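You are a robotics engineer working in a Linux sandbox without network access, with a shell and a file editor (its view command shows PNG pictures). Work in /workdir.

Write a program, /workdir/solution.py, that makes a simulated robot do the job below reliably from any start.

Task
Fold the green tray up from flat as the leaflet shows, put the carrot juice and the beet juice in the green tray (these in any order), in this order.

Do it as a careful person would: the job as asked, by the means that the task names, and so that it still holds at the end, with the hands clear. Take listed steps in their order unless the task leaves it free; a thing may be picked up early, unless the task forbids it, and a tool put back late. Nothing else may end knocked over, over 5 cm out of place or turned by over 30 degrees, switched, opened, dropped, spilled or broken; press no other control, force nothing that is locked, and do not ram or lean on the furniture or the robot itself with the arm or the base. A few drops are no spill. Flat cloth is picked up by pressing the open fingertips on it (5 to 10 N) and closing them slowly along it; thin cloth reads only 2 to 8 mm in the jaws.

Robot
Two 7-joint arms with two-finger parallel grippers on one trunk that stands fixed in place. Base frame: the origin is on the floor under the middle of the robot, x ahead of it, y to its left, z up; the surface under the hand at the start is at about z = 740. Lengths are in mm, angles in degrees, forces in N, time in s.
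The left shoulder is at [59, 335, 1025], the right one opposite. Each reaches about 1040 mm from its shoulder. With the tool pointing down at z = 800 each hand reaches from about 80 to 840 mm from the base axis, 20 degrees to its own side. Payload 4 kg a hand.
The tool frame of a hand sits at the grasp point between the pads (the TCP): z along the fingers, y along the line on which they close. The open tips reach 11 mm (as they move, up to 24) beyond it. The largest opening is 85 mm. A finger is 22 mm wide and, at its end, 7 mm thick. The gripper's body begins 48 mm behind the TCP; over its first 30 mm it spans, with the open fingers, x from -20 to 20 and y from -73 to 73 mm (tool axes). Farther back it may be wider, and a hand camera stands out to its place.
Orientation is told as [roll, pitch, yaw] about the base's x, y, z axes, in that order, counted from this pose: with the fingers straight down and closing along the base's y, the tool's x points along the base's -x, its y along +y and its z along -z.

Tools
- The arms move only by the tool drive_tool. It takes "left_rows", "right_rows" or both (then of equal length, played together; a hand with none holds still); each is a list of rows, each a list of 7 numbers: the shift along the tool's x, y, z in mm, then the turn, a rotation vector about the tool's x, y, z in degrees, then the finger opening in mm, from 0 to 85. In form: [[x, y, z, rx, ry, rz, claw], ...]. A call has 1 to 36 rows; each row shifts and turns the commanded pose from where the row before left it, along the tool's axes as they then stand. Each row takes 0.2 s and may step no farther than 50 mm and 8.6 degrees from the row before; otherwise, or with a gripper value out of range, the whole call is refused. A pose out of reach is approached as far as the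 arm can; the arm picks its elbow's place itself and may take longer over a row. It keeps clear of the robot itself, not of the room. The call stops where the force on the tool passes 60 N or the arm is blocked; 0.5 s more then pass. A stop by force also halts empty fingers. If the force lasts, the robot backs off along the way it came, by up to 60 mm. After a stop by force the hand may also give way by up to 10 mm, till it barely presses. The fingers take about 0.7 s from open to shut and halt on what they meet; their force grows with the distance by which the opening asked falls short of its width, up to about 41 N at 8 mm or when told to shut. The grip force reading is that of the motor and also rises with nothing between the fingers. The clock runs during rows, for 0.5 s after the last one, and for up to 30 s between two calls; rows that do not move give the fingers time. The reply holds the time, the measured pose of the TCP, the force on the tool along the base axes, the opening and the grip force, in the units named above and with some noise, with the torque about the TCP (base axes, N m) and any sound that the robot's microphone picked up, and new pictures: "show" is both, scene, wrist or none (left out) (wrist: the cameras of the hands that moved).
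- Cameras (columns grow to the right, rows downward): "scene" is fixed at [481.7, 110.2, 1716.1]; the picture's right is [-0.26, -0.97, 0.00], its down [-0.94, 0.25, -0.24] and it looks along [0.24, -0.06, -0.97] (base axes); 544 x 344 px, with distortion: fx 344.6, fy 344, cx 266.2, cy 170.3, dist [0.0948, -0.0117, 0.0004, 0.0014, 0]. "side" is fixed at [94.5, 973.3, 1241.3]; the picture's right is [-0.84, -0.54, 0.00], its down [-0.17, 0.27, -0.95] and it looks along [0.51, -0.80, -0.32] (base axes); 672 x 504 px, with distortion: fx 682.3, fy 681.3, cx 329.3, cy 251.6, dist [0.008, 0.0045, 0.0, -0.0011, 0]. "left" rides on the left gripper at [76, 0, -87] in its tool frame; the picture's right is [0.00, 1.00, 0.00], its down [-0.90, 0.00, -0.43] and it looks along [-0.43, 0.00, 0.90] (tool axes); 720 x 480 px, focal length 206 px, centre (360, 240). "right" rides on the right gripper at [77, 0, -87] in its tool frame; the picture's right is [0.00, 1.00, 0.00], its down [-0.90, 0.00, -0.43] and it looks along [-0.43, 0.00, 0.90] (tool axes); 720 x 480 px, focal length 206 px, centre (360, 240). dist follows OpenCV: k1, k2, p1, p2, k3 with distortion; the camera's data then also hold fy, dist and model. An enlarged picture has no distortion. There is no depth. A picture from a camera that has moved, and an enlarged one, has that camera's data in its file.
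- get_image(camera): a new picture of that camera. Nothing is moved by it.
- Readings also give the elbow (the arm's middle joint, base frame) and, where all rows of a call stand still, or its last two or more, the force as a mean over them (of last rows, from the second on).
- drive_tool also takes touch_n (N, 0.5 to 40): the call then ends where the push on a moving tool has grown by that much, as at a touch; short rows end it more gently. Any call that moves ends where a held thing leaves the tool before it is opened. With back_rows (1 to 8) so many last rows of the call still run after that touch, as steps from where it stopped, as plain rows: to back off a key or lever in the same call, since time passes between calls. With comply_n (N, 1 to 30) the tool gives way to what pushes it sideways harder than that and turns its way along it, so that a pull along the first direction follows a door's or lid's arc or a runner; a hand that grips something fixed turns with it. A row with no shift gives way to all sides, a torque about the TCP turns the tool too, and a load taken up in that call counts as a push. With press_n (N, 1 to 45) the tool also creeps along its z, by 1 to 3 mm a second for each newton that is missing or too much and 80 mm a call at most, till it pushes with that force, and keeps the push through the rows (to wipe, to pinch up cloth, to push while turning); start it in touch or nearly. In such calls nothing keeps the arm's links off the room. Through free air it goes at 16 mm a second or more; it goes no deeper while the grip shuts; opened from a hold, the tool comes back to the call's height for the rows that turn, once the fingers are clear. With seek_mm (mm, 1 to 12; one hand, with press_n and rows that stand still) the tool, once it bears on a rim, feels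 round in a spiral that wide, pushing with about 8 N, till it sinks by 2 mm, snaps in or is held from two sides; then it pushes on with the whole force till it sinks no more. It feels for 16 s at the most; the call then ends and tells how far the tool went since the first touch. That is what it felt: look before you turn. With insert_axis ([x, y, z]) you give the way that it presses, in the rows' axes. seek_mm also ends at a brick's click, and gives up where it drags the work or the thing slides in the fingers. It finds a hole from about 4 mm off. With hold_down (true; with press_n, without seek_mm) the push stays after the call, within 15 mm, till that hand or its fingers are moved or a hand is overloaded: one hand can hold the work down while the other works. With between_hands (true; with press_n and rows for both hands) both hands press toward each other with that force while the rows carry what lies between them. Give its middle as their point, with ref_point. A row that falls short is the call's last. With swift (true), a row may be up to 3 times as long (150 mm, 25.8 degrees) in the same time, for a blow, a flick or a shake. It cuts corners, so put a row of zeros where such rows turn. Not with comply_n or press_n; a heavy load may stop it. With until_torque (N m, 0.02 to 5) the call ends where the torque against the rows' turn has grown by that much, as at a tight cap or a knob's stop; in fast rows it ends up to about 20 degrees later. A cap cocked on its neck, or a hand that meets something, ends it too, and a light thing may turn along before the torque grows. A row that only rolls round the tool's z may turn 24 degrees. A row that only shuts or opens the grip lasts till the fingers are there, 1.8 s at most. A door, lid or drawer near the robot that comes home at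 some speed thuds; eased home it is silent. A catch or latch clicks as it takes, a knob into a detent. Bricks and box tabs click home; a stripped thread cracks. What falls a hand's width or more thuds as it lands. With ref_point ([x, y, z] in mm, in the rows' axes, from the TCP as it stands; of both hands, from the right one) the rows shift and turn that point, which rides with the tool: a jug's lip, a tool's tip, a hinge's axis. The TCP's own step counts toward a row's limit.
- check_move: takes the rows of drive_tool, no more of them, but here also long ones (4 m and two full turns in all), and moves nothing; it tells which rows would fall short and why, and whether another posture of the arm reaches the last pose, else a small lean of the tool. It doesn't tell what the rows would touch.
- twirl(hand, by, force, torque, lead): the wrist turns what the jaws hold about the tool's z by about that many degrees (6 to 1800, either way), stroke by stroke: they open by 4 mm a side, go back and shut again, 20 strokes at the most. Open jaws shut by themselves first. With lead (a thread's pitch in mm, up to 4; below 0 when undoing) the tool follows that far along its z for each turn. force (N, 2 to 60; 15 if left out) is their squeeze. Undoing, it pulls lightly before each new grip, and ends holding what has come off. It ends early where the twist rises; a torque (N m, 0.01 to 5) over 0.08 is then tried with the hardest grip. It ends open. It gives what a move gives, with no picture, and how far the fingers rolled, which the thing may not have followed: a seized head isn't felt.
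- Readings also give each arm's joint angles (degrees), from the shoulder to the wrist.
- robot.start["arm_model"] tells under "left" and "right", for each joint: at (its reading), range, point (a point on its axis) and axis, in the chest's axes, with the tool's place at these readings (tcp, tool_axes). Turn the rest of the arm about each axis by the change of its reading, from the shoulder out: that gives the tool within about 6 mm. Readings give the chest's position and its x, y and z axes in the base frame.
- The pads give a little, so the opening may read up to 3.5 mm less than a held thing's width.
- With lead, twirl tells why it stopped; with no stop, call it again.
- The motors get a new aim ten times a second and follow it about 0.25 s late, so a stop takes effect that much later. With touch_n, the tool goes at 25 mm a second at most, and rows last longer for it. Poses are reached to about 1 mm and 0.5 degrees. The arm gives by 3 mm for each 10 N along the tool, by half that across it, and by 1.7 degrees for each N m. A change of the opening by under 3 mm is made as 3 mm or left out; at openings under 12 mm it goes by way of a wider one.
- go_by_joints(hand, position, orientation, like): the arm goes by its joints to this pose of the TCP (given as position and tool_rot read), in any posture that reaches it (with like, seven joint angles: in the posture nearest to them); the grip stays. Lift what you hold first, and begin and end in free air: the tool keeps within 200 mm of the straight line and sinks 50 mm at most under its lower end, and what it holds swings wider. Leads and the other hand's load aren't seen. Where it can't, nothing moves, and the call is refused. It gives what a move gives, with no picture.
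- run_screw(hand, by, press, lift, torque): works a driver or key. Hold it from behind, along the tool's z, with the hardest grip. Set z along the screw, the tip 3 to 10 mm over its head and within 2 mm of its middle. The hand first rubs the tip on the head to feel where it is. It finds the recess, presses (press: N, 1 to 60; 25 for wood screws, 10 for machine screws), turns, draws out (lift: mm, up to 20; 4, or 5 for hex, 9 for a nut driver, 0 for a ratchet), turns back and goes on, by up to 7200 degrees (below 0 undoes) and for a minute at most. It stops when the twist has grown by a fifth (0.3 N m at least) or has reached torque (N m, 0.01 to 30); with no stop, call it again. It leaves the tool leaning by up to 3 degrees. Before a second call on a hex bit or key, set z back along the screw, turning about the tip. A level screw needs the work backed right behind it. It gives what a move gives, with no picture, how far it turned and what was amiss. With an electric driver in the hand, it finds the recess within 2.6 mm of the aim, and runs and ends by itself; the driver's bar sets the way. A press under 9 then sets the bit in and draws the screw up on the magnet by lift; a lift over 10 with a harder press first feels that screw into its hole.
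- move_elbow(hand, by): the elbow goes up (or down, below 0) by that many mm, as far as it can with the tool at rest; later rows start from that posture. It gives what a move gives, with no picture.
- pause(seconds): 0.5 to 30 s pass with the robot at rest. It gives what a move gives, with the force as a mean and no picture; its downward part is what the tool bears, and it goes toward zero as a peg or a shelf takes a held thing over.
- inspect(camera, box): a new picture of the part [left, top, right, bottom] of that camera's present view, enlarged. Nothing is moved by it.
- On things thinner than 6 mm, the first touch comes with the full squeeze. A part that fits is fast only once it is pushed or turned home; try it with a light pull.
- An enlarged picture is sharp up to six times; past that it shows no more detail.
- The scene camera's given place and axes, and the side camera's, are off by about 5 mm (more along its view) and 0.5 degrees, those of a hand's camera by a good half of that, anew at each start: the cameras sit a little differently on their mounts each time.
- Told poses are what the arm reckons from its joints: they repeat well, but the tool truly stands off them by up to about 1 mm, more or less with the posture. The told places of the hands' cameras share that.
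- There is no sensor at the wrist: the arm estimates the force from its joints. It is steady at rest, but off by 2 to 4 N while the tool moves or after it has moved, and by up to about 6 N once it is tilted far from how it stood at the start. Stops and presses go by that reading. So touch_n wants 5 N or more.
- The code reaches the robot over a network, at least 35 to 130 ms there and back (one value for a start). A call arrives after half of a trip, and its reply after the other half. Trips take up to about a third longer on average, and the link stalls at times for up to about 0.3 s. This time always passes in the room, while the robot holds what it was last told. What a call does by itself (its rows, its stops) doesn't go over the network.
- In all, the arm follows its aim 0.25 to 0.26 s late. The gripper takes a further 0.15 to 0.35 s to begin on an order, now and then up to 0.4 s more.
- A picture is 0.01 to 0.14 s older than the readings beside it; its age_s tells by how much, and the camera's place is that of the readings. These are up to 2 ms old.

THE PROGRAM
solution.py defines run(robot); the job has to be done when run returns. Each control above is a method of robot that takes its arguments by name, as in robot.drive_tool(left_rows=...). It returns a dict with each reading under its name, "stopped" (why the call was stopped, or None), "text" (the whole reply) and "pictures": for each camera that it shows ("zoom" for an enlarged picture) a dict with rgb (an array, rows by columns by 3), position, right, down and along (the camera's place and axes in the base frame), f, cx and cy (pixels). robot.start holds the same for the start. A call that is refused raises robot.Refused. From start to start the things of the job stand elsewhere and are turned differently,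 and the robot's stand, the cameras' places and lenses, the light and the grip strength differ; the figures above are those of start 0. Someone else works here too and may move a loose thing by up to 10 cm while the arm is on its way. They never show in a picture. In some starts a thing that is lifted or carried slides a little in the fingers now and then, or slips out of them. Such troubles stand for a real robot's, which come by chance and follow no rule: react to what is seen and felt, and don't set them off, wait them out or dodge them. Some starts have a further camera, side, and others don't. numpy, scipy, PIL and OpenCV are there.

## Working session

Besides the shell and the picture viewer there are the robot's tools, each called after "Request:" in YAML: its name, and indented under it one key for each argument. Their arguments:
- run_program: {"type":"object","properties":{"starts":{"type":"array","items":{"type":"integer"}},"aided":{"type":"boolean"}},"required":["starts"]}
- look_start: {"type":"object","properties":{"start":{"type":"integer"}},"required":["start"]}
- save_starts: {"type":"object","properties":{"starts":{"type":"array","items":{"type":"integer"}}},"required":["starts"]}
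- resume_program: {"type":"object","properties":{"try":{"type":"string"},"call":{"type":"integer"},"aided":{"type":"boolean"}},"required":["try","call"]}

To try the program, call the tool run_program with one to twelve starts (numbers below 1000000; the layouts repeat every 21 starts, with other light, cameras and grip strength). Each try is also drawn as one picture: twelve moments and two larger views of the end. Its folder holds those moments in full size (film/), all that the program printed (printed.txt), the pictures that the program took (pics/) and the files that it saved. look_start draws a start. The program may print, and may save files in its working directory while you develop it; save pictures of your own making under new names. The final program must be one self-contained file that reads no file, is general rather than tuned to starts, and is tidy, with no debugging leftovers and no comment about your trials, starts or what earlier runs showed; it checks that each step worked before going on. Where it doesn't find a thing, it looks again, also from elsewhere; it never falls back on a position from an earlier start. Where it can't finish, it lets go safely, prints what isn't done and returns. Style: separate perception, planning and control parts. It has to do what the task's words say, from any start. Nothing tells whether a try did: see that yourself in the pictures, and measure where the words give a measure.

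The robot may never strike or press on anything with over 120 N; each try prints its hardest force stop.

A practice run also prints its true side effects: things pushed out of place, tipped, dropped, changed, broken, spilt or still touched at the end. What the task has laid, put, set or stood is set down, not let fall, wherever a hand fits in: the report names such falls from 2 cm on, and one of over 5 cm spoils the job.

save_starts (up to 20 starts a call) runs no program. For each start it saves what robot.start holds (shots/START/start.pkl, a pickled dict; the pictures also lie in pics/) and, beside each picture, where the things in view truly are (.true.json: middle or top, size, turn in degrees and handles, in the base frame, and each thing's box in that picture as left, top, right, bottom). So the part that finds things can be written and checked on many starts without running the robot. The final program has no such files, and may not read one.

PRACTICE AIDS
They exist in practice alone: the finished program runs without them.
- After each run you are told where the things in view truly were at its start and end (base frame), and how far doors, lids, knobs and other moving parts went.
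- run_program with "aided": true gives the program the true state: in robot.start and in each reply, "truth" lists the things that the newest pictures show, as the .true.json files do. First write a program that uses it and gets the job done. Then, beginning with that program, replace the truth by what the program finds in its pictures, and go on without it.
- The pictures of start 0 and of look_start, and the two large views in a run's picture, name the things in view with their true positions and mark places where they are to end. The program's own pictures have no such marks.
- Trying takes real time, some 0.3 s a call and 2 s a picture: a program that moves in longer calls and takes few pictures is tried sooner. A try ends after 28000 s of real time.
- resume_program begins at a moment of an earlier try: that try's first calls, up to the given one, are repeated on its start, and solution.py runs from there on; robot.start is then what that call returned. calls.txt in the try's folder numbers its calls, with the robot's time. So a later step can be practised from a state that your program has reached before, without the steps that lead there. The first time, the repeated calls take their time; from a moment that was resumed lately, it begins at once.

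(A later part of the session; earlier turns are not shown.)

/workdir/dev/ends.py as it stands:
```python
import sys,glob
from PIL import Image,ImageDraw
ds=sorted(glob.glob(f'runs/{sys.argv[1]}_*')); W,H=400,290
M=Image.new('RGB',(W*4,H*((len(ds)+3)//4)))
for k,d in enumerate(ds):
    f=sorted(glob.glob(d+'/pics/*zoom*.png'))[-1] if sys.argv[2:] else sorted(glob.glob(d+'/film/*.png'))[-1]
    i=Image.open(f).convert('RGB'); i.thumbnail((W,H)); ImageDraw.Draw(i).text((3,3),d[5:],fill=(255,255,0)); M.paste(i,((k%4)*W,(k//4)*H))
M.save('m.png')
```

View /workdir/m.png

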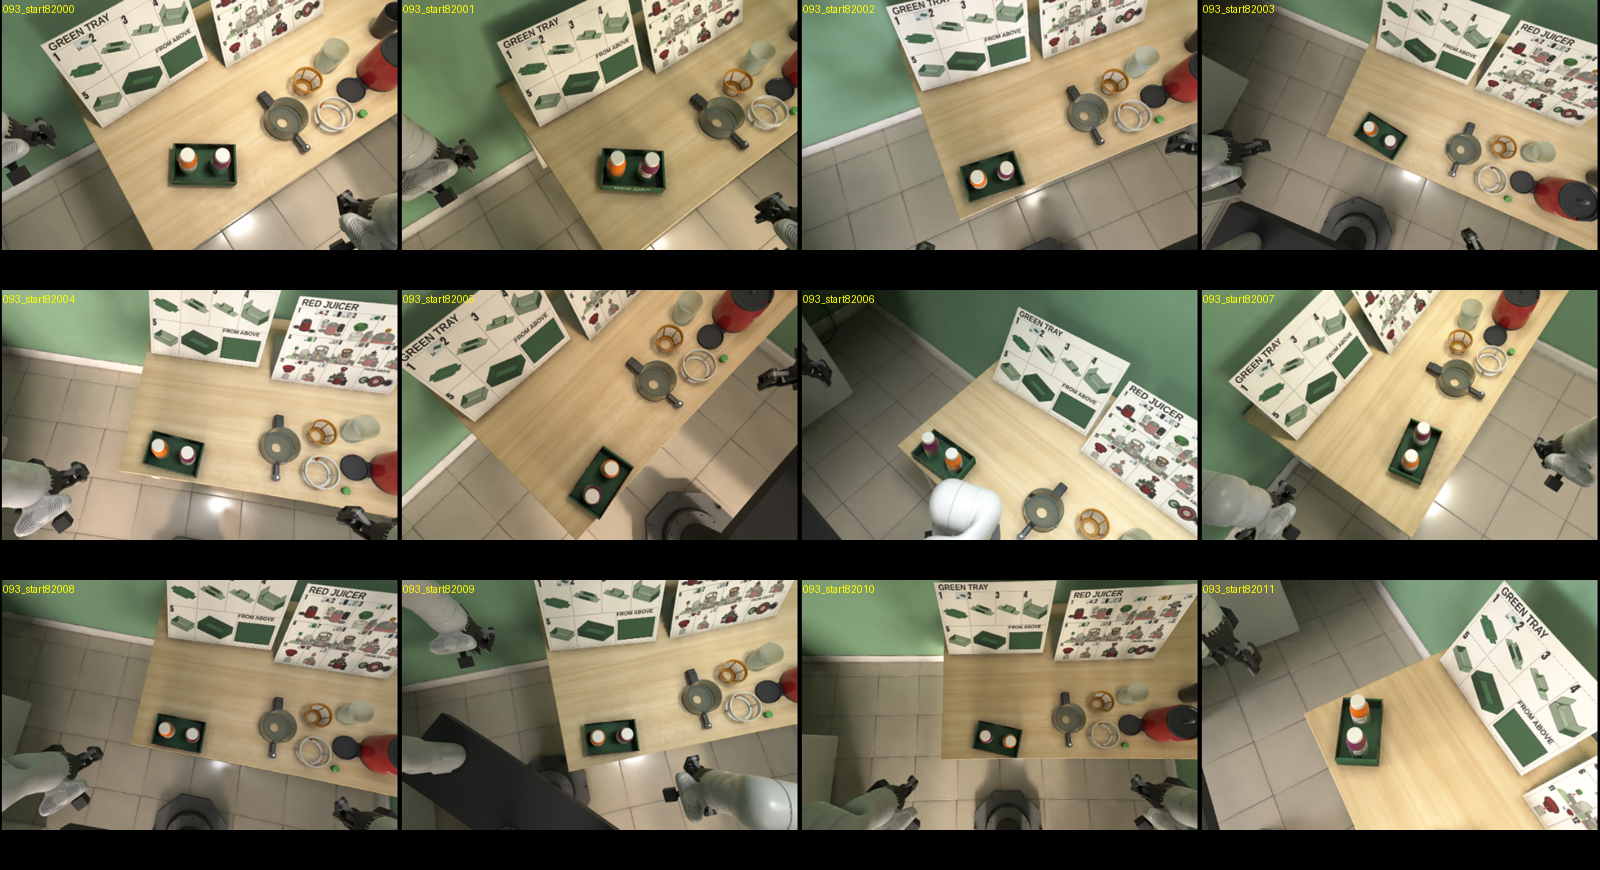

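Request:
run_program:
  starts: [82012,82013,82014,82015,82016,82017,82018,82019,82020]

```text
start 82012: the program ran to its end; ended at 644 s after 364 calls; force stops 0; side effects: none; picture: runs/094_start82012/film.png
truly, at the start (base frame, mm): green tray middle [568.0, -113.0, 741.0], turned -81.0 degrees; carrot juice middle [543.0, 108.0, 806.0], turned 129.0 degrees; green tray inside top [572.0, -113.0, 742.0], turned -81.0 degrees; beet juice middle [678.0, 53.0, 806.0], turned -110.0 degrees; green tray right front ear middle [505.0, -237.0, 741.0], turned to 0.0 degrees (shut 90.0, open 0.0); green tray front wall middle [487.0, -125.0, 741.0], turned to -0.0 degrees (shut 90.0, open 0.0); green tray right outer wall middle [585.0, -229.0, 741.0], turned to 0.0 degrees (shut 90.0, open 0.0); green tray right wall top middle [590.0, -257.0, 741.0], turned to -0.0 degrees (shut 90.0, open 0.0); green tray right inner wall middle [594.0, -285.0, 741.0], turned to -0.0 degrees (shut 90.0, open 0.0); green tray right back ear middle [664.0, -213.0, 741.0], turned to -0.0 degrees (shut 90.0, open 0.0); green tray back wall middle [649.0, -101.0, 741.0], turned to -0.0 degrees (shut 90.0, open 0.0); green tray left front ear middle [472.0, -14.0, 741.0], turned to -0.0 degrees (shut 90.0, open 0.0); green tray left outer wall middle [551.0, 2.0, 741.0], turned to 0.0 degrees (shut 90.0, open 0.0); juicing bowl middle [721.0, -311.0, 776.0], turned 45.0 degrees; green tray left wall top middle [546.0, 30.0, 741.0], turned to -0.0 degrees (shut 90.0, open 0.0); green tray left back ear middle [631.0, 10.0, 741.0], turned to 0.0 degrees (shut 90.0, open 0.0)
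truly, at the end (base frame, mm): green tray middle [487.0, -131.0, 741.0], turned -74.0 degrees; carrot juice middle [471.0, -84.0, 808.0], turned 130.0 degrees; green tray inside top [491.0, -130.0, 742.0], turned -74.0 degrees; beet juice middle [496.0, -176.0, 808.0], turned -106.0 degrees; green tray right wall top middle [511.0, -216.0, 793.0], turned to 89.0 degrees (shut 90.0, open 0.0); green tray right front ear middle [481.0, -225.0, 766.0], turned to 89.5 degrees (shut 90.0, open 0.0); green tray right outer wall middle [512.0, -219.0, 767.0], turned to 89.5 degrees (shut 90.0, open 0.0); green tray right inner wall middle [511.0, -214.0, 767.0], turned to 90.2 degrees (shut 90.0, open 0.0); green tray right back ear middle [542.0, -207.0, 766.0], turned to 89.5 degrees (shut 90.0, open 0.0); green tray front wall middle [433.0, -146.0, 767.0], turned to 89.4 degrees (shut 90.0, open 0.0); green tray back wall middle [541.0, -116.0, 767.0], turned to 89.4 degrees (shut 90.0, open 0.0); green tray left wall top middle [463.0, -46.0, 793.0], turned to 88.7 degrees (shut 90.0, open 0.0); green tray left front ear middle [432.0, -55.0, 766.0], turned to 89.5 degrees (shut 90.0, open 0.0); green tray left inner wall middle [463.0, -48.0, 768.0], turned to 90.5 degrees (shut 90.0, open 0.0); green tray left outer wall middle [462.0, -43.0, 767.0], turned to 89.5 degrees (shut 90.0, open 0.0); green tray left back ear middle [493.0, -37.0, 766.0], turned to 89.5 degrees (shut 90.0, open 0.0)
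truly, parts that move: green tray right front ear turns from 90 (shut) to 0 (open) degrees: 0 at the start, -78.5 to 169.2 on the way, 89.5 at the end; green tray front wall turns from 90 (shut) to 0 (open) degrees: -0 at the start, -0 to 164.9 on the way, 89.4 at the end; green tray right outer wall turns from 90 (shut) to 0 (open) degrees: 0 at the start, 0 to 90.5 on the way, 89.5 at the end; green tray right wall top turns from 90 (shut) to 0 (open) degrees: -0 at the start, -0 to 104.3 on the way, 89 at the end; green tray right inner wall turns from 90 (shut) to 0 (open) degrees: -0 at the start, -0 to 104.1 on the way, 90.2 at the end; green tray right back ear turns from 90 (shut) to 0 (open) degrees: -0 at the start, -75.8 to 168.7 on the way, 89.5 at the end; green tray back wall turns from 90 (shut) to 0 (open) degrees: -0 at the start, -0 to 164.8 on the way, 89.4 at the end; green tray left front ear turns from 90 (shut) to 0 (open) degrees: -0 at the start, -78.5 to 163.1 on the way, 89.5 at the end
The tray is folded and holds both juices.

start 82013: the program ran to its end; ended at 666 s after 384 calls; force stops 0; side effects: none; picture: runs/094_start82013/film.png
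truly, at the start (base frame, mm): green tray middle [658.0, 7.0, 741.0], turned -85.0 degrees; carrot juice middle [866.0, 142.0, 806.0], turned 97.0 degrees; green tray inside top [662.0, 7.0, 742.0], turned -85.0 degrees; beet juice middle [817.0, -51.0, 806.0], turned 156.0 degrees; juicing bowl middle [640.0, -279.0, 776.0], turned 0.0 degrees; wiper cage middle [575.0, -413.0, 765.0], turned -90.0 degrees; green tray right front ear middle [588.0, -113.0, 741.0], turned to -0.0 degrees (shut 90.0, open 0.0); green tray right inner wall middle [673.0, -166.0, 741.0], turned to -0.0 degrees (shut 90.0, open 0.0); green tray right wall top middle [671.0, -138.0, 741.0], turned to -0.0 degrees (shut 90.0, open 0.0); green tray right outer wall middle [668.0, -110.0, 741.0], turned to 0.0 degrees (shut 90.0, open 0.0); green tray left front ear middle [568.0, 112.0, 741.0], turned to -0.0 degrees (shut 90.0, open 0.0); green tray left inner wall middle [643.0, 179.0, 741.0], turned to -0.0 degrees (shut 90.0, open 0.0); green tray front wall middle [576.0, 0.0, 741.0], turned to -0.0 degrees (shut 90.0, open 0.0); cone strainer middle [706.0, -412.0, 768.0], turned -90.0 degrees; green tray left wall top middle [646.0, 151.0, 741.0], turned to -0.0 degrees (shut 90.0, open 0.0); green tray left outer wall middle [648.0, 123.0, 741.0], turned to 0.0 degrees (shut 90.0, open 0.0)
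truly, at the end (base frame, mm): green tray middle [570.0, 92.0, 741.0], turned -88.0 degrees; carrot juice middle [568.0, 136.0, 808.0], turned 97.0 degrees; green tray inside top [574.0, 92.0, 742.0], turned -88.0 degrees; beet juice middle [573.0, 44.0, 808.0], turned 156.0 degrees; wiper cage middle [575.0, -413.0, 765.0], turned -90.0 degrees; green tray left wall top middle [567.0, 180.0, 793.0], turned to 88.6 degrees (shut 90.0, open 0.0); green tray left front ear middle [535.0, 179.0, 765.0], turned to 89.5 degrees (shut 90.0, open 0.0); green tray left outer wall middle [566.0, 183.0, 767.0], turned to 89.5 degrees (shut 90.0, open 0.0); green tray left inner wall middle [567.0, 178.0, 768.0], turned to 90.6 degrees (shut 90.0, open 0.0); green tray left back ear middle [598.0, 182.0, 766.0], turned to 89.5 degrees (shut 90.0, open 0.0); juicing bowl middle [640.0, -279.0, 776.0], turned 0.0 degrees; green tray front wall middle [514.0, 90.0, 767.0], turned to 90.6 degrees (shut 90.0, open 0.0); cone strainer middle [706.0, -412.0, 768.0], turned -90.0 degrees; green tray back wall middle [626.0, 94.0, 767.0], turned to 89.2 degrees (shut 90.0, open 0.0); green tray right wall top middle [573.0, 3.0, 793.0], turned to 88.5 degrees (shut 90.0, open 0.0); green tray right front ear middle [542.0, 2.0, 765.0], turned to 89.5 degrees (shut 90.0, open 0.0)
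truly, parts that move: green tray right front ear turns from 90 (shut) to 0 (open) degrees: -0 at the start, -76 to 172 on the way, 89.5 at the end; green tray right inner wall turns from 90 (shut) to 0 (open) degrees: -0 at the start, -0 to 104.1 on the way, 90.7 at the end; green tray right wall top turns from 90 (shut) to 0 (open) degrees: -0 at the start, -0 to 104 on the way, 88.5 at the end; green tray right outer wall turns from 90 (shut) to 0 (open) degrees: 0 at the start, 0 to 90.5 on the way, 89.5 at the end; green tray left front ear turns from 90 (shut) to 0 (open) degrees: -0 at the start, -76 to 162.7 on the way, 89.5 at the end; green tray left inner wall turns from 90 (shut) to 0 (open) degrees: -0 at the start, -0 to 105.8 on the way, 90.6 at the end; green tray front wall turns from 90 (shut) to 0 (open) degrees: -0 at the start, -0 to 164.7 on the way, 90.6 at the end; green tray left wall top turns from 90 (shut) to 0 (open) degrees: -0 at the start, -0 to 103.2 on the way, 88.6 at the end
The tray is folded and holds both juices.

start 82014: the program ran to its end; ended at 680 s after 369 calls; force stops 0; side effects: none; picture: runs/094_start82014/film.png
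truly, at the start (base frame, mm): green tray middle [646.0, 15.0, 741.0], turned -101.0 degrees; carrot juice middle [848.0, -140.0, 806.0], turned 119.0 degrees; green tray inside top [650.0, 14.0, 742.0], turned -101.0 degrees; beet juice middle [875.0, 93.0, 806.0], turned 85.0 degrees; green tray right front ear middle [545.0, -79.0, 741.0], turned to -0.0 degrees (shut 90.0, open 0.0); green tray right inner wall middle [612.0, -155.0, 741.0], turned to -0.0 degrees (shut 90.0, open 0.0); green tray right wall top middle [617.0, -127.0, 741.0], turned to -0.0 degrees (shut 90.0, open 0.0); green tray right outer wall middle [623.0, -100.0, 741.0], turned to 0.0 degrees (shut 90.0, open 0.0); green tray right back ear middle [703.0, -111.0, 741.0], turned to 0.0 degrees (shut 90.0, open 0.0); juicing bowl middle [690.0, -279.0, 776.0], turned 0.0 degrees; green tray left front ear middle [590.0, 142.0, 741.0], turned to -0.0 degrees (shut 90.0, open 0.0); green tray front wall middle [566.0, 31.0, 741.0], turned to -0.0 degrees (shut 90.0, open 0.0); green tray left inner wall middle [681.0, 185.0, 741.0], turned to -0.0 degrees (shut 90.0, open 0.0); green tray left wall top middle [675.0, 158.0, 741.0], turned to -0.0 degrees (shut 90.0, open 0.0); wiper cage middle [625.0, -413.0, 765.0], turned -90.0 degrees; green tray left outer wall middle [669.0, 130.0, 741.0], turned to 0.0 degrees (shut 90.0, open 0.0)
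truly, at the end (base frame, mm): green tray middle [604.0, 68.0, 741.0], turned -92.0 degrees; carrot juice middle [604.0, 112.0, 808.0], turned 89.0 degrees; green tray inside top [608.0, 68.0, 742.0], turned -92.0 degrees; beet juice middle [601.0, 20.0, 808.0], turned 85.0 degrees; wiper cage middle [625.0, -413.0, 765.0], turned -90.0 degrees; green tray left wall top middle [607.0, 157.0, 793.0], turned to 89.0 degrees (shut 90.0, open 0.0); green tray left front ear middle [576.0, 158.0, 766.0], turned to 89.5 degrees (shut 90.0, open 0.0); green tray left outer wall middle [607.0, 159.0, 767.0], turned to 89.5 degrees (shut 90.0, open 0.0); green tray left inner wall middle [607.0, 154.0, 767.0], turned to 90.2 degrees (shut 90.0, open 0.0); green tray left back ear middle [639.0, 156.0, 766.0], turned to 89.5 degrees (shut 90.0, open 0.0); green tray front wall middle [548.0, 71.0, 767.0], turned to 89.4 degrees (shut 90.0, open 0.0); juicing bowl middle [690.0, -279.0, 776.0], turned 0.0 degrees; green tray right wall top middle [600.0, -20.0, 793.0], turned to 89.0 degrees (shut 90.0, open 0.0); green tray right front ear middle [569.0, -19.0, 766.0], turned to 89.5 degrees (shut 90.0, open 0.0); cone strainer middle [756.0, -412.0, 768.0], turned -90.0 degrees; green tray right outer wall middle [600.0, -23.0, 767.0], turned to 89.5 degrees (shut 90.0, open 0.0)
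truly, parts that move: green tray right front ear turns from 90 (shut) to 0 (open) degrees: -0 at the start, -75.7 to 170.6 on the way, 89.5 at the end; green tray right inner wall turns from 90 (shut) to 0 (open) degrees: -0 at the start, -0 to 105.9 on the way, 90.2 at the end; green tray right wall top turns from 90 (shut) to 0 (open) degrees: -0 at the start, -0 to 104.2 on the way, 89 at the end; green tray right outer wall turns from 90 (shut) to 0 (open) degrees: 0 at the start, 0 to 90.5 on the way, 89.5 at the end; green tray right back ear turns from 90 (shut) to 0 (open) degrees: 0 at the start, -77.4 to 170.8 on the way, 89.5 at the end; green tray left front ear turns from 90 (shut) to 0 (open) degrees: -0 at the start, -75.7 to 163 on the way, 89.5 at the end; green tray front wall turns from 90 (shut) to 0 (open) degrees: -0 at the start, -0 to 164.7 on the way, 89.4 at the end; green tray left inner wall turns from 90 (shut) to 0 (open) degrees: -0 at the start, -0 to 107.1 on the way, 90.2 at the end
The tray is folded and holds both juices.

start 82015: the program ran to its end; ended at 676 s after 366 calls; force stops 0; side effects: none; picture: runs/094_start82015/film.png
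truly, at the start (base frame, mm): green tray middle [659.0, -50.0, 741.0], turned -62.0 degrees; carrot juice middle [886.0, 129.0, 806.0], turned -114.0 degrees; green tray inside top [662.0, -48.0, 742.0], turned -62.0 degrees; beet juice middle [891.0, -93.0, 806.0], turned -107.0 degrees; green tray right front ear middle [642.0, -187.0, 741.0], turned to -0.0 degrees (shut 90.0, open 0.0); green tray front wall middle [587.0, -89.0, 741.0], turned to -0.0 degrees (shut 90.0, open 0.0); juicing bowl middle [690.0, -329.0, 776.0], turned 0.0 degrees; green tray right outer wall middle [714.0, -153.0, 741.0], turned to 0.0 degrees (shut 90.0, open 0.0); green tray right wall top middle [728.0, -178.0, 741.0], turned to -0.0 degrees (shut 90.0, open 0.0); wiper cage middle [625.0, -463.0, 765.0], turned -90.0 degrees; green tray left front ear middle [535.0, 11.0, 741.0], turned to -0.0 degrees (shut 90.0, open 0.0); green tray right inner wall middle [741.0, -202.0, 741.0], turned to -0.0 degrees (shut 90.0, open 0.0); green tray left inner wall middle [577.0, 103.0, 741.0], turned to -0.0 degrees (shut 90.0, open 0.0); green tray left wall top middle [590.0, 78.0, 741.0], turned to -0.0 degrees (shut 90.0, open 0.0); green tray left outer wall middle [603.0, 53.0, 741.0], turned to 0.0 degrees (shut 90.0, open 0.0); green tray right back ear middle [783.0, -111.0, 741.0], turned to 0.0 degrees (shut 90.0, open 0.0)
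truly, at the end (base frame, mm): green tray middle [607.0, 25.0, 741.0], turned -83.0 degrees; carrot juice middle [601.0, 69.0, 808.0], turned -129.0 degrees; green tray inside top [611.0, 26.0, 742.0], turned -83.0 degrees; beet juice middle [613.0, -19.0, 808.0], turned -107.0 degrees; wiper cage middle [625.0, -463.0, 765.0], turned -90.0 degrees; green tray left wall top middle [597.0, 114.0, 793.0], turned to 88.4 degrees (shut 90.0, open 0.0); green tray left front ear middle [565.0, 110.0, 766.0], turned to 89.5 degrees (shut 90.0, open 0.0); green tray left outer wall middle [596.0, 116.0, 767.0], turned to 89.5 degrees (shut 90.0, open 0.0); green tray left inner wall middle [597.0, 111.0, 768.0], turned to 90.8 degrees (shut 90.0, open 0.0); juicing bowl middle [690.0, -329.0, 776.0], turned 0.0 degrees; green tray left back ear middle [628.0, 117.0, 766.0], turned to 89.5 degrees (shut 90.0, open 0.0); green tray right front ear middle [586.0, -66.0, 766.0], turned to 89.5 degrees (shut 90.0, open 0.0); green tray right wall top middle [618.0, -63.0, 793.0], turned to 88.7 degrees (shut 90.0, open 0.0); green tray right outer wall middle [618.0, -65.0, 767.0], turned to 89.5 degrees (shut 90.0, open 0.0); green tray right inner wall middle [618.0, -60.0, 768.0], turned to 90.5 degrees (shut 90.0, open 0.0); green tray front wall middle [551.0, 19.0, 767.0], turned to 89.4 degrees (shut 90.0, open 0.0)
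truly, parts that move: green tray right front ear turns from 90 (shut) to 0 (open) degrees: -0 at the start, -75.1 to 161.7 on the way, 89.5 at the end; green tray front wall turns from 90 (shut) to 0 (open) degrees: -0 at the start, -0.1 to 164.4 on the way, 89.4 at the end; green tray right outer wall turns from 90 (shut) to 0 (open) degrees: 0 at the start, 0 to 90.5 on the way, 89.5 at the end; green tray right wall top turns from 90 (shut) to 0 (open) degrees: -0 at the start, -0 to 104.2 on the way, 88.7 at the end; green tray left front ear turns from 90 (shut) to 0 (open) degrees: -0 at the start, -75.1 to 161.4 on the way, 89.5 at the end; green tray right inner wall turns from 90 (shut) to 0 (open) degrees: -0 at the start, -0 to 104.6 on the way, 90.5 at the end; green tray left inner wall turns from 90 (shut) to 0 (open) degrees: -0 at the start, -0 to 104.7 on the way, 90.8 at the end; green tray left wall top turns from 90 (shut) to 0 (open) degrees: -0 at the start, -0 to 103.2 on the way, 88.4 at the end
Could not raise the far wall yet: the tray was not where it had been.
The tray is folded and holds both juices.

start 82016: the program ran to its end; ended at 689 s after 371 calls; force stops 0; side effects: none; picture: runs/094_start82016/film.png
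truly, at the start (base frame, mm): green tray middle [672.0, 39.0, 741.0], turned -87.0 degrees; carrot juice middle [824.0, 71.0, 806.0], turned 3.0 degrees; green tray inside top [676.0, 39.0, 742.0], turned -87.0 degrees; beet juice middle [854.0, -51.0, 806.0], turned 92.0 degrees; green tray right front ear middle [597.0, -78.0, 741.0], turned to -0.0 degrees (shut 90.0, open 0.0); green tray right inner wall middle [681.0, -134.0, 741.0], turned to -0.0 degrees (shut 90.0, open 0.0); green tray right wall top middle [679.0, -106.0, 741.0], turned to -0.0 degrees (shut 90.0, open 0.0); green tray right outer wall middle [678.0, -78.0, 741.0], turned to 0.0 degrees (shut 90.0, open 0.0); juicing bowl middle [640.0, -329.0, 776.0], turned 0.0 degrees; green tray front wall middle [590.0, 35.0, 741.0], turned to -0.0 degrees (shut 90.0, open 0.0); green tray left front ear middle [586.0, 147.0, 741.0], turned to -0.0 degrees (shut 90.0, open 0.0); green tray left inner wall middle [663.0, 212.0, 741.0], turned to -0.0 degrees (shut 90.0, open 0.0); green tray right back ear middle [758.0, -70.0, 741.0], turned to 0.0 degrees (shut 90.0, open 0.0); green tray left wall top middle [664.0, 184.0, 741.0], turned to -0.0 degrees (shut 90.0, open 0.0); green tray left outer wall middle [666.0, 156.0, 741.0], turned to 0.0 degrees (shut 90.0, open 0.0); wiper cage middle [575.0, -463.0, 765.0], turned -90.0 degrees
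truly, at the end (base frame, mm): green tray middle [563.0, 39.0, 741.0], turned -100.0 degrees; carrot juice middle [570.0, 82.0, 808.0], turned 3.0 degrees; green tray inside top [567.0, 38.0, 742.0], turned -100.0 degrees; beet juice middle [557.0, -9.0, 808.0], turned 92.0 degrees; wiper cage middle [575.0, -463.0, 765.0], turned -90.0 degrees; green tray left wall top middle [578.0, 126.0, 793.0], turned to 89.0 degrees (shut 90.0, open 0.0); green tray left front ear middle [547.0, 132.0, 766.0], turned to 89.5 degrees (shut 90.0, open 0.0); juicing bowl middle [640.0, -329.0, 776.0], turned 0.0 degrees; green tray left outer wall middle [579.0, 129.0, 767.0], turned to 89.5 degrees (shut 90.0, open 0.0); green tray left inner wall middle [578.0, 124.0, 767.0], turned to 90.2 degrees (shut 90.0, open 0.0); green tray left back ear middle [609.0, 121.0, 766.0], turned to 89.5 degrees (shut 90.0, open 0.0); green tray right wall top middle [548.0, -49.0, 793.0], turned to 88.3 degrees (shut 90.0, open 0.0); green tray front wall middle [507.0, 49.0, 767.0], turned to 89.4 degrees (shut 90.0, open 0.0); green tray right front ear middle [516.0, -43.0, 766.0], turned to 89.5 degrees (shut 90.0, open 0.0); green tray right outer wall middle [547.0, -51.0, 767.0], turned to 89.5 degrees (shut 90.0, open 0.0); green tray right inner wall middle [548.0, -46.0, 768.0], turned to 90.9 degrees (shut 90.0, open 0.0)
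truly, parts that move: green tray right front ear turns from 90 (shut) to 0 (open) degrees: -0 at the start, -79.3 to 166.7 on the way, 89.5 at the end; green tray right inner wall turns from 90 (shut) to 0 (open) degrees: -0 at the start, -0 to 107 on the way, 90.9 at the end; green tray right wall top turns from 90 (shut) to 0 (open) degrees: -0 at the start, -0 to 102.2 on the way, 88.3 at the end; green tray right outer wall turns from 90 (shut) to 0 (open) degrees: 0 at the start, 0 to 90.5 on the way, 89.5 at the end; green tray front wall turns from 90 (shut) to 0 (open) degrees: -0 at the start, -0 to 165.3 on the way, 89.4 at the end; green tray left front ear turns from 90 (shut) to 0 (open) degrees: -0 at the start, -79.3 to 162.2 on the way, 89.5 at the end; green tray left inner wall turns from 90 (shut) to 0 (open) degrees: -0 at the start, -0 to 105.3 on the way, 90.2 at the end; green tray right back ear turns from 90 (shut) to 0 (open) degrees: 0 at the start, -74.6 to 168.4 on the way, 89.5 at the end
The tray is folded and holds both juices.

start 82017: the program ran to its end; ended at 751 s after 413 calls; force stops 0; side effects: none; picture: runs/094_start82017/film.png
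truly, at the start (base frame, mm): green tray middle [556.0, -124.0, 741.0], turned -26.0 degrees; carrot juice middle [541.0, 175.0, 806.0], turned -129.0 degrees; green tray inside top [558.0, -121.0, 742.0], turned -26.0 degrees; beet juice middle [676.0, -20.0, 806.0], turned -54.0 degrees; green tray front wall middle [520.0, -198.0, 741.0], turned to -0.0 degrees (shut 90.0, open 0.0); green tray right front ear middle [622.0, -246.0, 741.0], turned to -0.0 degrees (shut 90.0, open 0.0); juicing bowl middle [721.0, -311.0, 776.0], turned 45.0 degrees; green tray left front ear middle [420.0, -146.0, 741.0], turned to -0.0 degrees (shut 90.0, open 0.0); green tray right outer wall middle [661.0, -176.0, 741.0], turned to 0.0 degrees (shut 90.0, open 0.0); green tray right wall top middle [687.0, -189.0, 741.0], turned to -0.0 degrees (shut 90.0, open 0.0); green tray left back ear middle [491.0, -2.0, 741.0], turned to 0.0 degrees (shut 90.0, open 0.0); green tray right inner wall middle [712.0, -201.0, 741.0], turned to -0.0 degrees (shut 90.0, open 0.0); green tray left outer wall middle [452.0, -72.0, 741.0], turned to 0.0 degrees (shut 90.0, open 0.0); green tray left inner wall middle [401.0, -47.0, 741.0], turned to -0.0 degrees (shut 90.0, open 0.0); green tray left wall top middle [426.0, -60.0, 741.0], turned to -0.0 degrees (shut 90.0, open 0.0); green tray back wall middle [593.0, -51.0, 741.0], turned to -0.0 degrees (shut 90.0, open 0.0)
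truly, at the end (base frame, mm): green tray middle [407.0, -117.0, 741.0], turned -42.0 degrees; carrot juice middle [373.0, -88.0, 808.0], turned -154.0 degrees; green tray inside top [409.0, -114.0, 742.0], turned -42.0 degrees; beet juice middle [443.0, -147.0, 808.0], turned -54.0 degrees; green tray right wall top middle [473.0, -176.0, 793.0], turned to 89.6 degrees (shut 90.0, open 0.0); green tray right front ear middle [451.0, -200.0, 766.0], turned to 89.5 degrees (shut 90.0, open 0.0); green tray right outer wall middle [474.0, -178.0, 767.0], turned to 89.5 degrees (shut 90.0, open 0.0); green tray right inner wall middle [470.0, -174.0, 767.0], turned to 89.6 degrees (shut 90.0, open 0.0); green tray front wall middle [369.0, -158.0, 767.0], turned to 89.4 degrees (shut 90.0, open 0.0); green tray right back ear middle [493.0, -153.0, 765.0], turned to 89.5 degrees (shut 90.0, open 0.0); green tray back wall middle [444.0, -75.0, 767.0], turned to 90.6 degrees (shut 90.0, open 0.0); green tray left wall top middle [341.0, -57.0, 793.0], turned to 88.5 degrees (shut 90.0, open 0.0); green tray left front ear middle [320.0, -81.0, 766.0], turned to 89.5 degrees (shut 90.0, open 0.0); green tray left inner wall middle [343.0, -59.0, 768.0], turned to 90.7 degrees (shut 90.0, open 0.0); green tray left outer wall middle [339.0, -55.0, 767.0], turned to 89.5 degrees (shut 90.0, open 0.0); green tray left back ear middle [362.0, -34.0, 765.0], turned to 89.5 degrees (shut 90.0, open 0.0)
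truly, parts that move: green tray front wall turns from 90 (shut) to 0 (open) degrees: -0 at the start, -0.1 to 165.8 on the way, 89.4 at the end; green tray right front ear turns from 90 (shut) to 0 (open) degrees: -0 at the start, -78.2 to 169.5 on the way, 89.5 at the end; green tray left front ear turns from 90 (shut) to 0 (open) degrees: -0 at the start, -78.2 to 158.9 on the way, 89.5 at the end; green tray right outer wall turns from 90 (shut) to 0 (open) degrees: 0 at the start, 0 to 90.5 on the way, 89.5 at the end; green tray right wall top turns from 90 (shut) to 0 (open) degrees: -0 at the start, -0 to 104.3 on the way, 89.6 at the end; green tray left back ear turns from 90 (shut) to 0 (open) degrees: 0 at the start, -76.3 to 160 on the way, 89.5 at the end; green tray right inner wall turns from 90 (shut) to 0 (open) degrees: -0 at the start, -0 to 104.2 on the way, 89.6 at the end; green tray left outer wall turns from 90 (shut) to 0 (open) degrees: 0 at the start, 0 to 90.2 on the way, 89.5 at the end
The tray is folded and holds both juices.

start 82018: the program ran to its end; ended at 783 s after 435 calls; force stops 0; side effects: none; picture: runs/094_start82018/film.png
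truly, at the start (base frame, mm): green tray middle [629.0, -70.0, 741.0], turned -64.0 degrees; carrot juice middle [791.0, -39.0, 806.0], turned -174.0 degrees; green tray inside top [632.0, -69.0, 742.0], turned -64.0 degrees; beet juice middle [869.0, -277.0, 806.0], turned 91.0 degrees; juicing bowl middle [640.0, -379.0, 776.0], turned 0.0 degrees; wiper cage middle [575.0, -513.0, 765.0], turned -90.0 degrees; green tray right front ear middle [607.0, -207.0, 741.0], turned to -0.0 degrees (shut 90.0, open 0.0); green tray left inner wall middle [552.0, 85.0, 741.0], turned to -0.0 degrees (shut 90.0, open 0.0); cone strainer middle [706.0, -512.0, 768.0], turned -90.0 degrees; green tray left wall top middle [564.0, 60.0, 741.0], turned to -0.0 degrees (shut 90.0, open 0.0); green tray left front ear middle [507.0, -5.0, 741.0], turned to -0.0 degrees (shut 90.0, open 0.0); green tray right inner wall middle [705.0, -225.0, 741.0], turned to -0.0 degrees (shut 90.0, open 0.0); green tray left outer wall middle [577.0, 35.0, 741.0], turned to 0.0 degrees (shut 90.0, open 0.0); green tray right wall top middle [693.0, -201.0, 741.0], turned to -0.0 degrees (shut 90.0, open 0.0); green tray right outer wall middle [681.0, -175.0, 741.0], turned to 0.0 degrees (shut 90.0, open 0.0); green tray front wall middle [555.0, -107.0, 741.0], turned to -0.0 degrees (shut 90.0, open 0.0)
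truly, at the end (base frame, mm): green tray middle [552.0, -16.0, 741.0], turned -80.0 degrees; carrot juice middle [559.0, -62.0, 808.0], turned -175.0 degrees; green tray inside top [556.0, -16.0, 742.0], turned -80.0 degrees; beet juice middle [546.0, 26.0, 808.0], turned -63.0 degrees; wiper cage middle [575.0, -513.0, 765.0], turned -90.0 degrees; juicing bowl middle [640.0, -379.0, 776.0], turned 0.0 degrees; green tray right wall top middle [568.0, -104.0, 793.0], turned to 88.5 degrees (shut 90.0, open 0.0); green tray right front ear middle [537.0, -109.0, 766.0], turned to 89.5 degrees (shut 90.0, open 0.0); green tray left wall top middle [536.0, 71.0, 793.0], turned to 88.9 degrees (shut 90.0, open 0.0); green tray right outer wall middle [568.0, -106.0, 767.0], turned to 89.5 degrees (shut 90.0, open 0.0); green tray right inner wall middle [567.0, -101.0, 768.0], turned to 90.7 degrees (shut 90.0, open 0.0); green tray left front ear middle [505.0, 65.0, 766.0], turned to 89.5 degrees (shut 90.0, open 0.0); green tray left outer wall middle [536.0, 73.0, 767.0], turned to 89.5 degrees (shut 90.0, open 0.0); green tray left inner wall middle [537.0, 68.0, 767.0], turned to 90.3 degrees (shut 90.0, open 0.0); green tray right back ear middle [599.0, -98.0, 765.0], turned to 89.5 degrees (shut 90.0, open 0.0); green tray left back ear middle [567.0, 76.0, 765.0], turned to 89.5 degrees (shut 90.0, open 0.0)
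truly, parts that move: green tray right front ear turns from 90 (shut) to 0 (open) degrees: -0 at the start, -76.8 to 168.2 on the way, 89.5 at the end; green tray left inner wall turns from 90 (shut) to 0 (open) degrees: -0 at the start, -0 to 106.3 on the way, 90.3 at the end; green tray left wall top turns from 90 (shut) to 0 (open) degrees: -0 at the start, -0 to 101 on the way, 88.9 at the end; green tray left front ear turns from 90 (shut) to 0 (open) degrees: -0 at the start, -76.8 to 162.2 on the way, 89.5 at the end; green tray right inner wall turns from 90 (shut) to 0 (open) degrees: -0 at the start, -0 to 105.1 on the way, 90.7 at the end; green tray left outer wall turns from 90 (shut) to 0 (open) degrees: 0 at the start, 0 to 89.9 on the way, 89.5 at the end; green tray right wall top turns from 90 (shut) to 0 (open) degrees: -0 at the start, -0 to 104.5 on the way, 88.5 at the end; green tray right outer wall turns from 90 (shut) to 0 (open) degrees: 0 at the start, 0 to 90.5 on the way, 89.5 at the end
Could not put the juice in the tray yet: stopped in row 14 (right hand): the held thing left the tool; the commanded pose is now the measured one.
The tray is folded and holds both juices.

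start 82019: the program ran to its end; ended at 682 s after 393 calls; force stops 0; side effects: none; picture: runs/094_start82019/film.png
truly, at the start (base frame, mm): green tray middle [647.0, -115.0, 741.0], turned -56.0 degrees; carrot juice middle [771.0, 84.0, 806.0], turned 145.0 degrees; green tray inside top [651.0, -113.0, 742.0], turned -56.0 degrees; beet juice middle [827.0, -75.0, 806.0], turned -71.0 degrees; green tray front wall middle [579.0, -161.0, 741.0], turned to -0.0 degrees (shut 90.0, open 0.0); green tray right front ear middle [644.0, -253.0, 741.0], turned to -0.0 degrees (shut 90.0, open 0.0); green tray left front ear middle [517.0, -67.0, 741.0], turned to -0.0 degrees (shut 90.0, open 0.0); juicing bowl middle [640.0, -379.0, 776.0], turned 0.0 degrees; green tray right outer wall middle [713.0, -212.0, 741.0], turned to 0.0 degrees (shut 90.0, open 0.0); green tray left outer wall middle [582.0, -18.0, 741.0], turned to 0.0 degrees (shut 90.0, open 0.0); green tray right wall top middle [729.0, -235.0, 741.0], turned to -0.0 degrees (shut 90.0, open 0.0); green tray left wall top middle [566.0, 5.0, 741.0], turned to -0.0 degrees (shut 90.0, open 0.0); green tray right inner wall middle [745.0, -258.0, 741.0], turned to -0.0 degrees (shut 90.0, open 0.0); green tray left inner wall middle [550.0, 28.0, 741.0], turned to -0.0 degrees (shut 90.0, open 0.0); green tray back wall middle [715.0, -69.0, 741.0], turned to -0.0 degrees (shut 90.0, open 0.0); green tray right back ear middle [777.0, -163.0, 741.0], turned to 0.0 degrees (shut 90.0, open 0.0)
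truly, at the end (base frame, mm): green tray middle [585.0, -17.0, 741.0], turned -73.0 degrees; carrot juice middle [571.0, 29.0, 808.0], turned 145.0 degrees; green tray inside top [589.0, -16.0, 742.0], turned -73.0 degrees; beet juice middle [598.0, -61.0, 808.0], turned -71.0 degrees; wiper cage middle [575.0, -513.0, 765.0], turned -90.0 degrees; juicing bowl middle [640.0, -379.0, 776.0], turned 0.0 degrees; green tray right front ear middle [581.0, -111.0, 766.0], turned to 89.5 degrees (shut 90.0, open 0.0); green tray left wall top middle [560.0, 68.0, 793.0], turned to 88.5 degrees (shut 90.0, open 0.0); green tray right wall top middle [611.0, -102.0, 793.0], turned to 88.4 degrees (shut 90.0, open 0.0); green tray left front ear middle [529.0, 59.0, 766.0], turned to 89.5 degrees (shut 90.0, open 0.0); green tray left outer wall middle [559.0, 70.0, 767.0], turned to 89.5 degrees (shut 90.0, open 0.0); green tray right outer wall middle [612.0, -104.0, 767.0], turned to 89.5 degrees (shut 90.0, open 0.0); green tray left inner wall middle [560.0, 65.0, 768.0], turned to 90.7 degrees (shut 90.0, open 0.0); green tray right inner wall middle [610.0, -99.0, 768.0], turned to 90.8 degrees (shut 90.0, open 0.0); green tray left back ear middle [590.0, 77.0, 766.0], turned to 89.5 degrees (shut 90.0, open 0.0); green tray front wall middle [532.0, -33.0, 767.0], turned to 89.4 degrees (shut 90.0, open 0.0)
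truly, parts that move: green tray front wall turns from 90 (shut) to 0 (open) degrees: -0 at the start, -0 to 165.2 on the way, 89.4 at the end; green tray right front ear turns from 90 (shut) to 0 (open) degrees: -0 at the start, -77.5 to 169.3 on the way, 89.5 at the end; green tray left front ear turns from 90 (shut) to 0 (open) degrees: -0 at the start, -77.5 to 163.8 on the way, 89.5 at the end; green tray right outer wall turns from 90 (shut) to 0 (open) degrees: 0 at the start, 0 to 90.5 on the way, 89.5 at the end; green tray left outer wall turns from 90 (shut) to 0 (open) degrees: 0 at the start, 0 to 90.4 on the way, 89.5 at the end; green tray right wall top turns from 90 (shut) to 0 (open) degrees: -0 at the start, -0 to 104.2 on the way, 88.4 at the end; green tray left wall top turns from 90 (shut) to 0 (open) degrees: -0 at the start, -0.1 to 103.9 on the way, 88.5 at the end; green tray right inner wall turns from 90 (shut) to 0 (open) degrees: -0 at the start, -0 to 106.9 on the way, 90.8 at the end
The tray is folded and holds both juices.

start 82020: the program ran to its end; ended at 672 s after 376 calls; force stops 0; side effects: none; picture: runs/094_start82020/film.png
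truly, at the start (base frame, mm): green tray middle [667.0, -54.0, 741.0], turned -99.0 degrees; carrot juice middle [908.0, 96.0, 806.0], turned -71.0 degrees; green tray inside top [671.0, -54.0, 742.0], turned -99.0 degrees; beet juice middle [894.0, -10.0, 806.0], turned 97.0 degrees; green tray right front ear middle [569.0, -152.0, 741.0], turned to -0.0 degrees (shut 90.0, open 0.0); green tray right wall top middle [643.0, -197.0, 741.0], turned to -0.0 degrees (shut 90.0, open 0.0); green tray right inner wall middle [639.0, -225.0, 741.0], turned to -0.0 degrees (shut 90.0, open 0.0); green tray right outer wall middle [648.0, -169.0, 741.0], turned to 0.0 degrees (shut 90.0, open 0.0); green tray left front ear middle [606.0, 71.0, 741.0], turned to -0.0 degrees (shut 90.0, open 0.0); green tray front wall middle [586.0, -40.0, 741.0], turned to -0.0 degrees (shut 90.0, open 0.0); green tray left inner wall middle [695.0, 117.0, 741.0], turned to -0.0 degrees (shut 90.0, open 0.0); green tray left wall top middle [691.0, 90.0, 741.0], turned to -0.0 degrees (shut 90.0, open 0.0); green tray left outer wall middle [686.0, 62.0, 741.0], turned to 0.0 degrees (shut 90.0, open 0.0); green tray right back ear middle [728.0, -178.0, 741.0], turned to 0.0 degrees (shut 90.0, open 0.0); juicing bowl middle [690.0, -379.0, 776.0], turned 0.0 degrees; green tray back wall middle [748.0, -67.0, 741.0], turned to -0.0 degrees (shut 90.0, open 0.0)
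truly, at the end (base frame, mm): green tray middle [595.0, -66.0, 741.0], turned -86.0 degrees; carrot juice middle [582.0, -113.0, 808.0], turned -71.0 degrees; green tray inside top [599.0, -65.0, 742.0], turned -86.0 degrees; beet juice middle [591.0, -17.0, 808.0], turned 97.0 degrees; green tray right wall top middle [602.0, -154.0, 793.0], turned to 88.7 degrees (shut 90.0, open 0.0); green tray right front ear middle [570.0, -156.0, 766.0], turned to 89.5 degrees (shut 90.0, open 0.0); green tray right outer wall middle [602.0, -156.0, 767.0], turned to 89.5 degrees (shut 90.0, open 0.0); green tray right inner wall middle [601.0, -151.0, 768.0], turned to 90.5 degrees (shut 90.0, open 0.0); wiper cage middle [625.0, -513.0, 765.0], turned -90.0 degrees; green tray right back ear middle [633.0, -152.0, 766.0], turned to 89.5 degrees (shut 90.0, open 0.0); green tray front wall middle [539.0, -70.0, 767.0], turned to 89.4 degrees (shut 90.0, open 0.0); juicing bowl middle [690.0, -379.0, 776.0], turned 0.0 degrees; green tray left wall top middle [588.0, 23.0, 793.0], turned to 88.7 degrees (shut 90.0, open 0.0); green tray left front ear middle [556.0, 20.0, 766.0], turned to 89.5 degrees (shut 90.0, open 0.0); green tray left outer wall middle [588.0, 25.0, 767.0], turned to 89.5 degrees (shut 90.0, open 0.0); green tray left inner wall middle [588.0, 20.0, 768.0], turned to 90.5 degrees (shut 90.0, open 0.0)
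truly, parts that move: green tray right front ear turns from 90 (shut) to 0 (open) degrees: -0 at the start, -77.3 to 170.8 on the way, 89.5 at the end; green tray right wall top turns from 90 (shut) to 0 (open) degrees: -0 at the start, -0 to 104.2 on the way, 88.7 at the end; green tray right inner wall turns from 90 (shut) to 0 (open) degrees: -0 at the start, -0 to 105.6 on the way, 90.5 at the end; green tray right outer wall turns from 90 (shut) to 0 (open) degrees: 0 at the start, 0 to 90.5 on the way, 89.5 at the end; green tray left front ear turns from 90 (shut) to 0 (open) degrees: -0 at the start, -77.3 to 163.5 on the way, 89.5 at the end; green tray front wall turns from 90 (shut) to 0 (open) degrees: -0 at the start, -0 to 165.1 on the way, 89.4 at the end; green tray left inner wall turns from 90 (shut) to 0 (open) degrees: -0 at the start, -0 to 108 on the way, 90.5 at the end; green tray left wall top turns from 90 (shut) to 0 (open) degrees: -0 at the start, -0 to 102.5 on the way, 88.7 at the end
The tray is folded and holds both juices.
```

```bash
cd /workdir && md5sum solution.py dev/final_093.py && python3 dev/ends.py 094; for d in runs/094_*; do echo $d; cat $d/printed.txt; done; ls runs/094_start82018 runs/094_start82018/film; ls runs/094_start82018/pics | grep png | tail -40; tail -95 runs/094_start82018/calls.txt | cut -c1-170
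```

```text
11b12c3e49f05b05b19dd76bd4acc26c  solution.py
11b12c3e49f05b05b19dd76bd4acc26c  dev/final_093.py
runs/094_start82012
The tray is folded and holds both juices.
runs/094_start82013
The tray is folded and holds both juices.
runs/094_start82014
The tray is folded and holds both juices.
runs/094_start82015
Could not raise the far wall yet: the tray was not where it had been.
The tray is folded and holds both juices.
runs/094_start82016
The tray is folded and holds both juices.
runs/094_start82017
The tray is folded and holds both juices.
runs/094_start82018
Could not put the juice in the tray yet: stopped in row 14 (right hand): the held thing left the tool; the commanded pose is now the measured one.
The tray is folded and holds both juices.
runs/094_start82019
The tray is folded and holds both juices.
runs/094_start82020
The tray is folded and holds both juices.
runs/094_start82018:
calls.txt
film
film.png
pics
printed.txt
solution.py

runs/094_start82018/film:
00_0s.png
01_40s.png
02_80s.png
03_118s.png
04_181s.png
05_229s.png
06_323s.png
07_404s.png
08_557s.png
09_669s.png
10_720s.png
11_783s.png
312_left.png
313_right.png
329_zoom.png
330_left.png
331_right.png
349_zoom.png
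350_left.png
351_right.png
361_zoom.png
362_left.png
363_right.png
371_scene.png
375_zoom.png
376_left.png
378_zoom.png
379_left.png
385_zoom.png
386_right.png
395_scene.png
399_zoom.png
400_right.png
402_zoom.png
403_right.png
414_scene.png
417_left.png
422_right.png
428_zoom.png
429_right.png
431_zoom.png
432_right.png
443_scene.png
446_left.png
451_right.png
457_zoom.png
458_left.png
460_zoom.png
461_left.png
471_zoom.png
472_right.png
480_scene.png
341 605.5 s drive_tool
342 607.7 s drive_tool
343 610.3 s drive_tool
344 610.3 s inspect
345 610.4 s get_image
346 611.3 s drive_tool
347 616.0 s drive_tool
348 617.3 s drive_tool
349 619.1 s drive_tool
350 620.4 s drive_tool
351 624.6 s go_by_joints
352 625.6 s drive_tool
353 625.6 s get_image
354 636.9 s go_by_joints
355 638.4 s drive_tool
356 639.5 s drive_tool
357 639.5 s inspect
358 639.6 s get_image
359 641.0 s drive_tool
360 641.0 s inspect
361 641.1 s get_image
362 642.6 s drive_tool
363 645.5 s drive_tool
364 647.8 s drive_tool
365 650.1 s drive_tool
366 653.4 s drive_tool
367 655.1 s drive_tool
368 656.2 s drive_tool
369 667.9 s go_by_joints
370 668.8 s drive_tool
371 668.9 s get_image
372 673.6 s go_by_joints
373 675.0 s drive_tool
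374 675.0 s get_image
375 678.8 s go_by_joints
376 679.8 s drive_tool
377 684.9 s go_by_joints
378 685.8 s drive_tool
379 685.8 s get_image
380 689.4 s go_by_joints
381 690.3 s drive_tool
382 697.2 s go_by_joints
383 698.6 s drive_tool
384 700.1 s drive_tool
385 700.2 s inspect
386 700.2 s get_image
387 701.7 s drive_tool
388 701.7 s inspect
389 701.8 s get_image
390 702.6 s drive_tool
391 704.8 s drive_tool
392 706.3 s drive_tool
393 709.7 s drive_tool
394 711.4 s drive_tool
395 713.2 s drive_tool
396 714.7 s drive_tool
397 718.8 s go_by_joints
398 719.8 s drive_tool
399 719.8 s get_image
400 724.1 s go_by_joints
401 725.1 s drive_tool
402 725.1 s get_image
403 728.9 s go_by_joints
404 729.8 s drive_tool
405 733.9 s go_by_joints
406 735.3 s drive_tool
407 735.4 s get_image
408 738.9 s go_by_joints
409 739.9 s drive_tool
410 745.1 s go_by_joints
411 746.0 s drive_tool
412 747.8 s drive_tool
413 747.8 s inspect
414 747.9 s get_image
415 749.3 s drive_tool
416 749.4 s inspect
417 749.4 s get_image
418 750.4 s drive_tool
419 752.5 s drive_tool
420 754.6 s drive_tool
421 757.6 s drive_tool
422 759.1 s drive_tool
423 764.9 s go_by_joints
424 765.9 s drive_tool
425 767.4 s drive_tool
426 767.4 s inspect
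427 767.5 s get_image
428 768.3 s drive_tool
429 773.1 s drive_tool
430 774.5 s drive_tool
431 776.2 s drive_tool
432 777.6 s drive_tool
433 781.8 s go_by_joints
434 782.7 s drive_tool
435 782.8 s get_image
```

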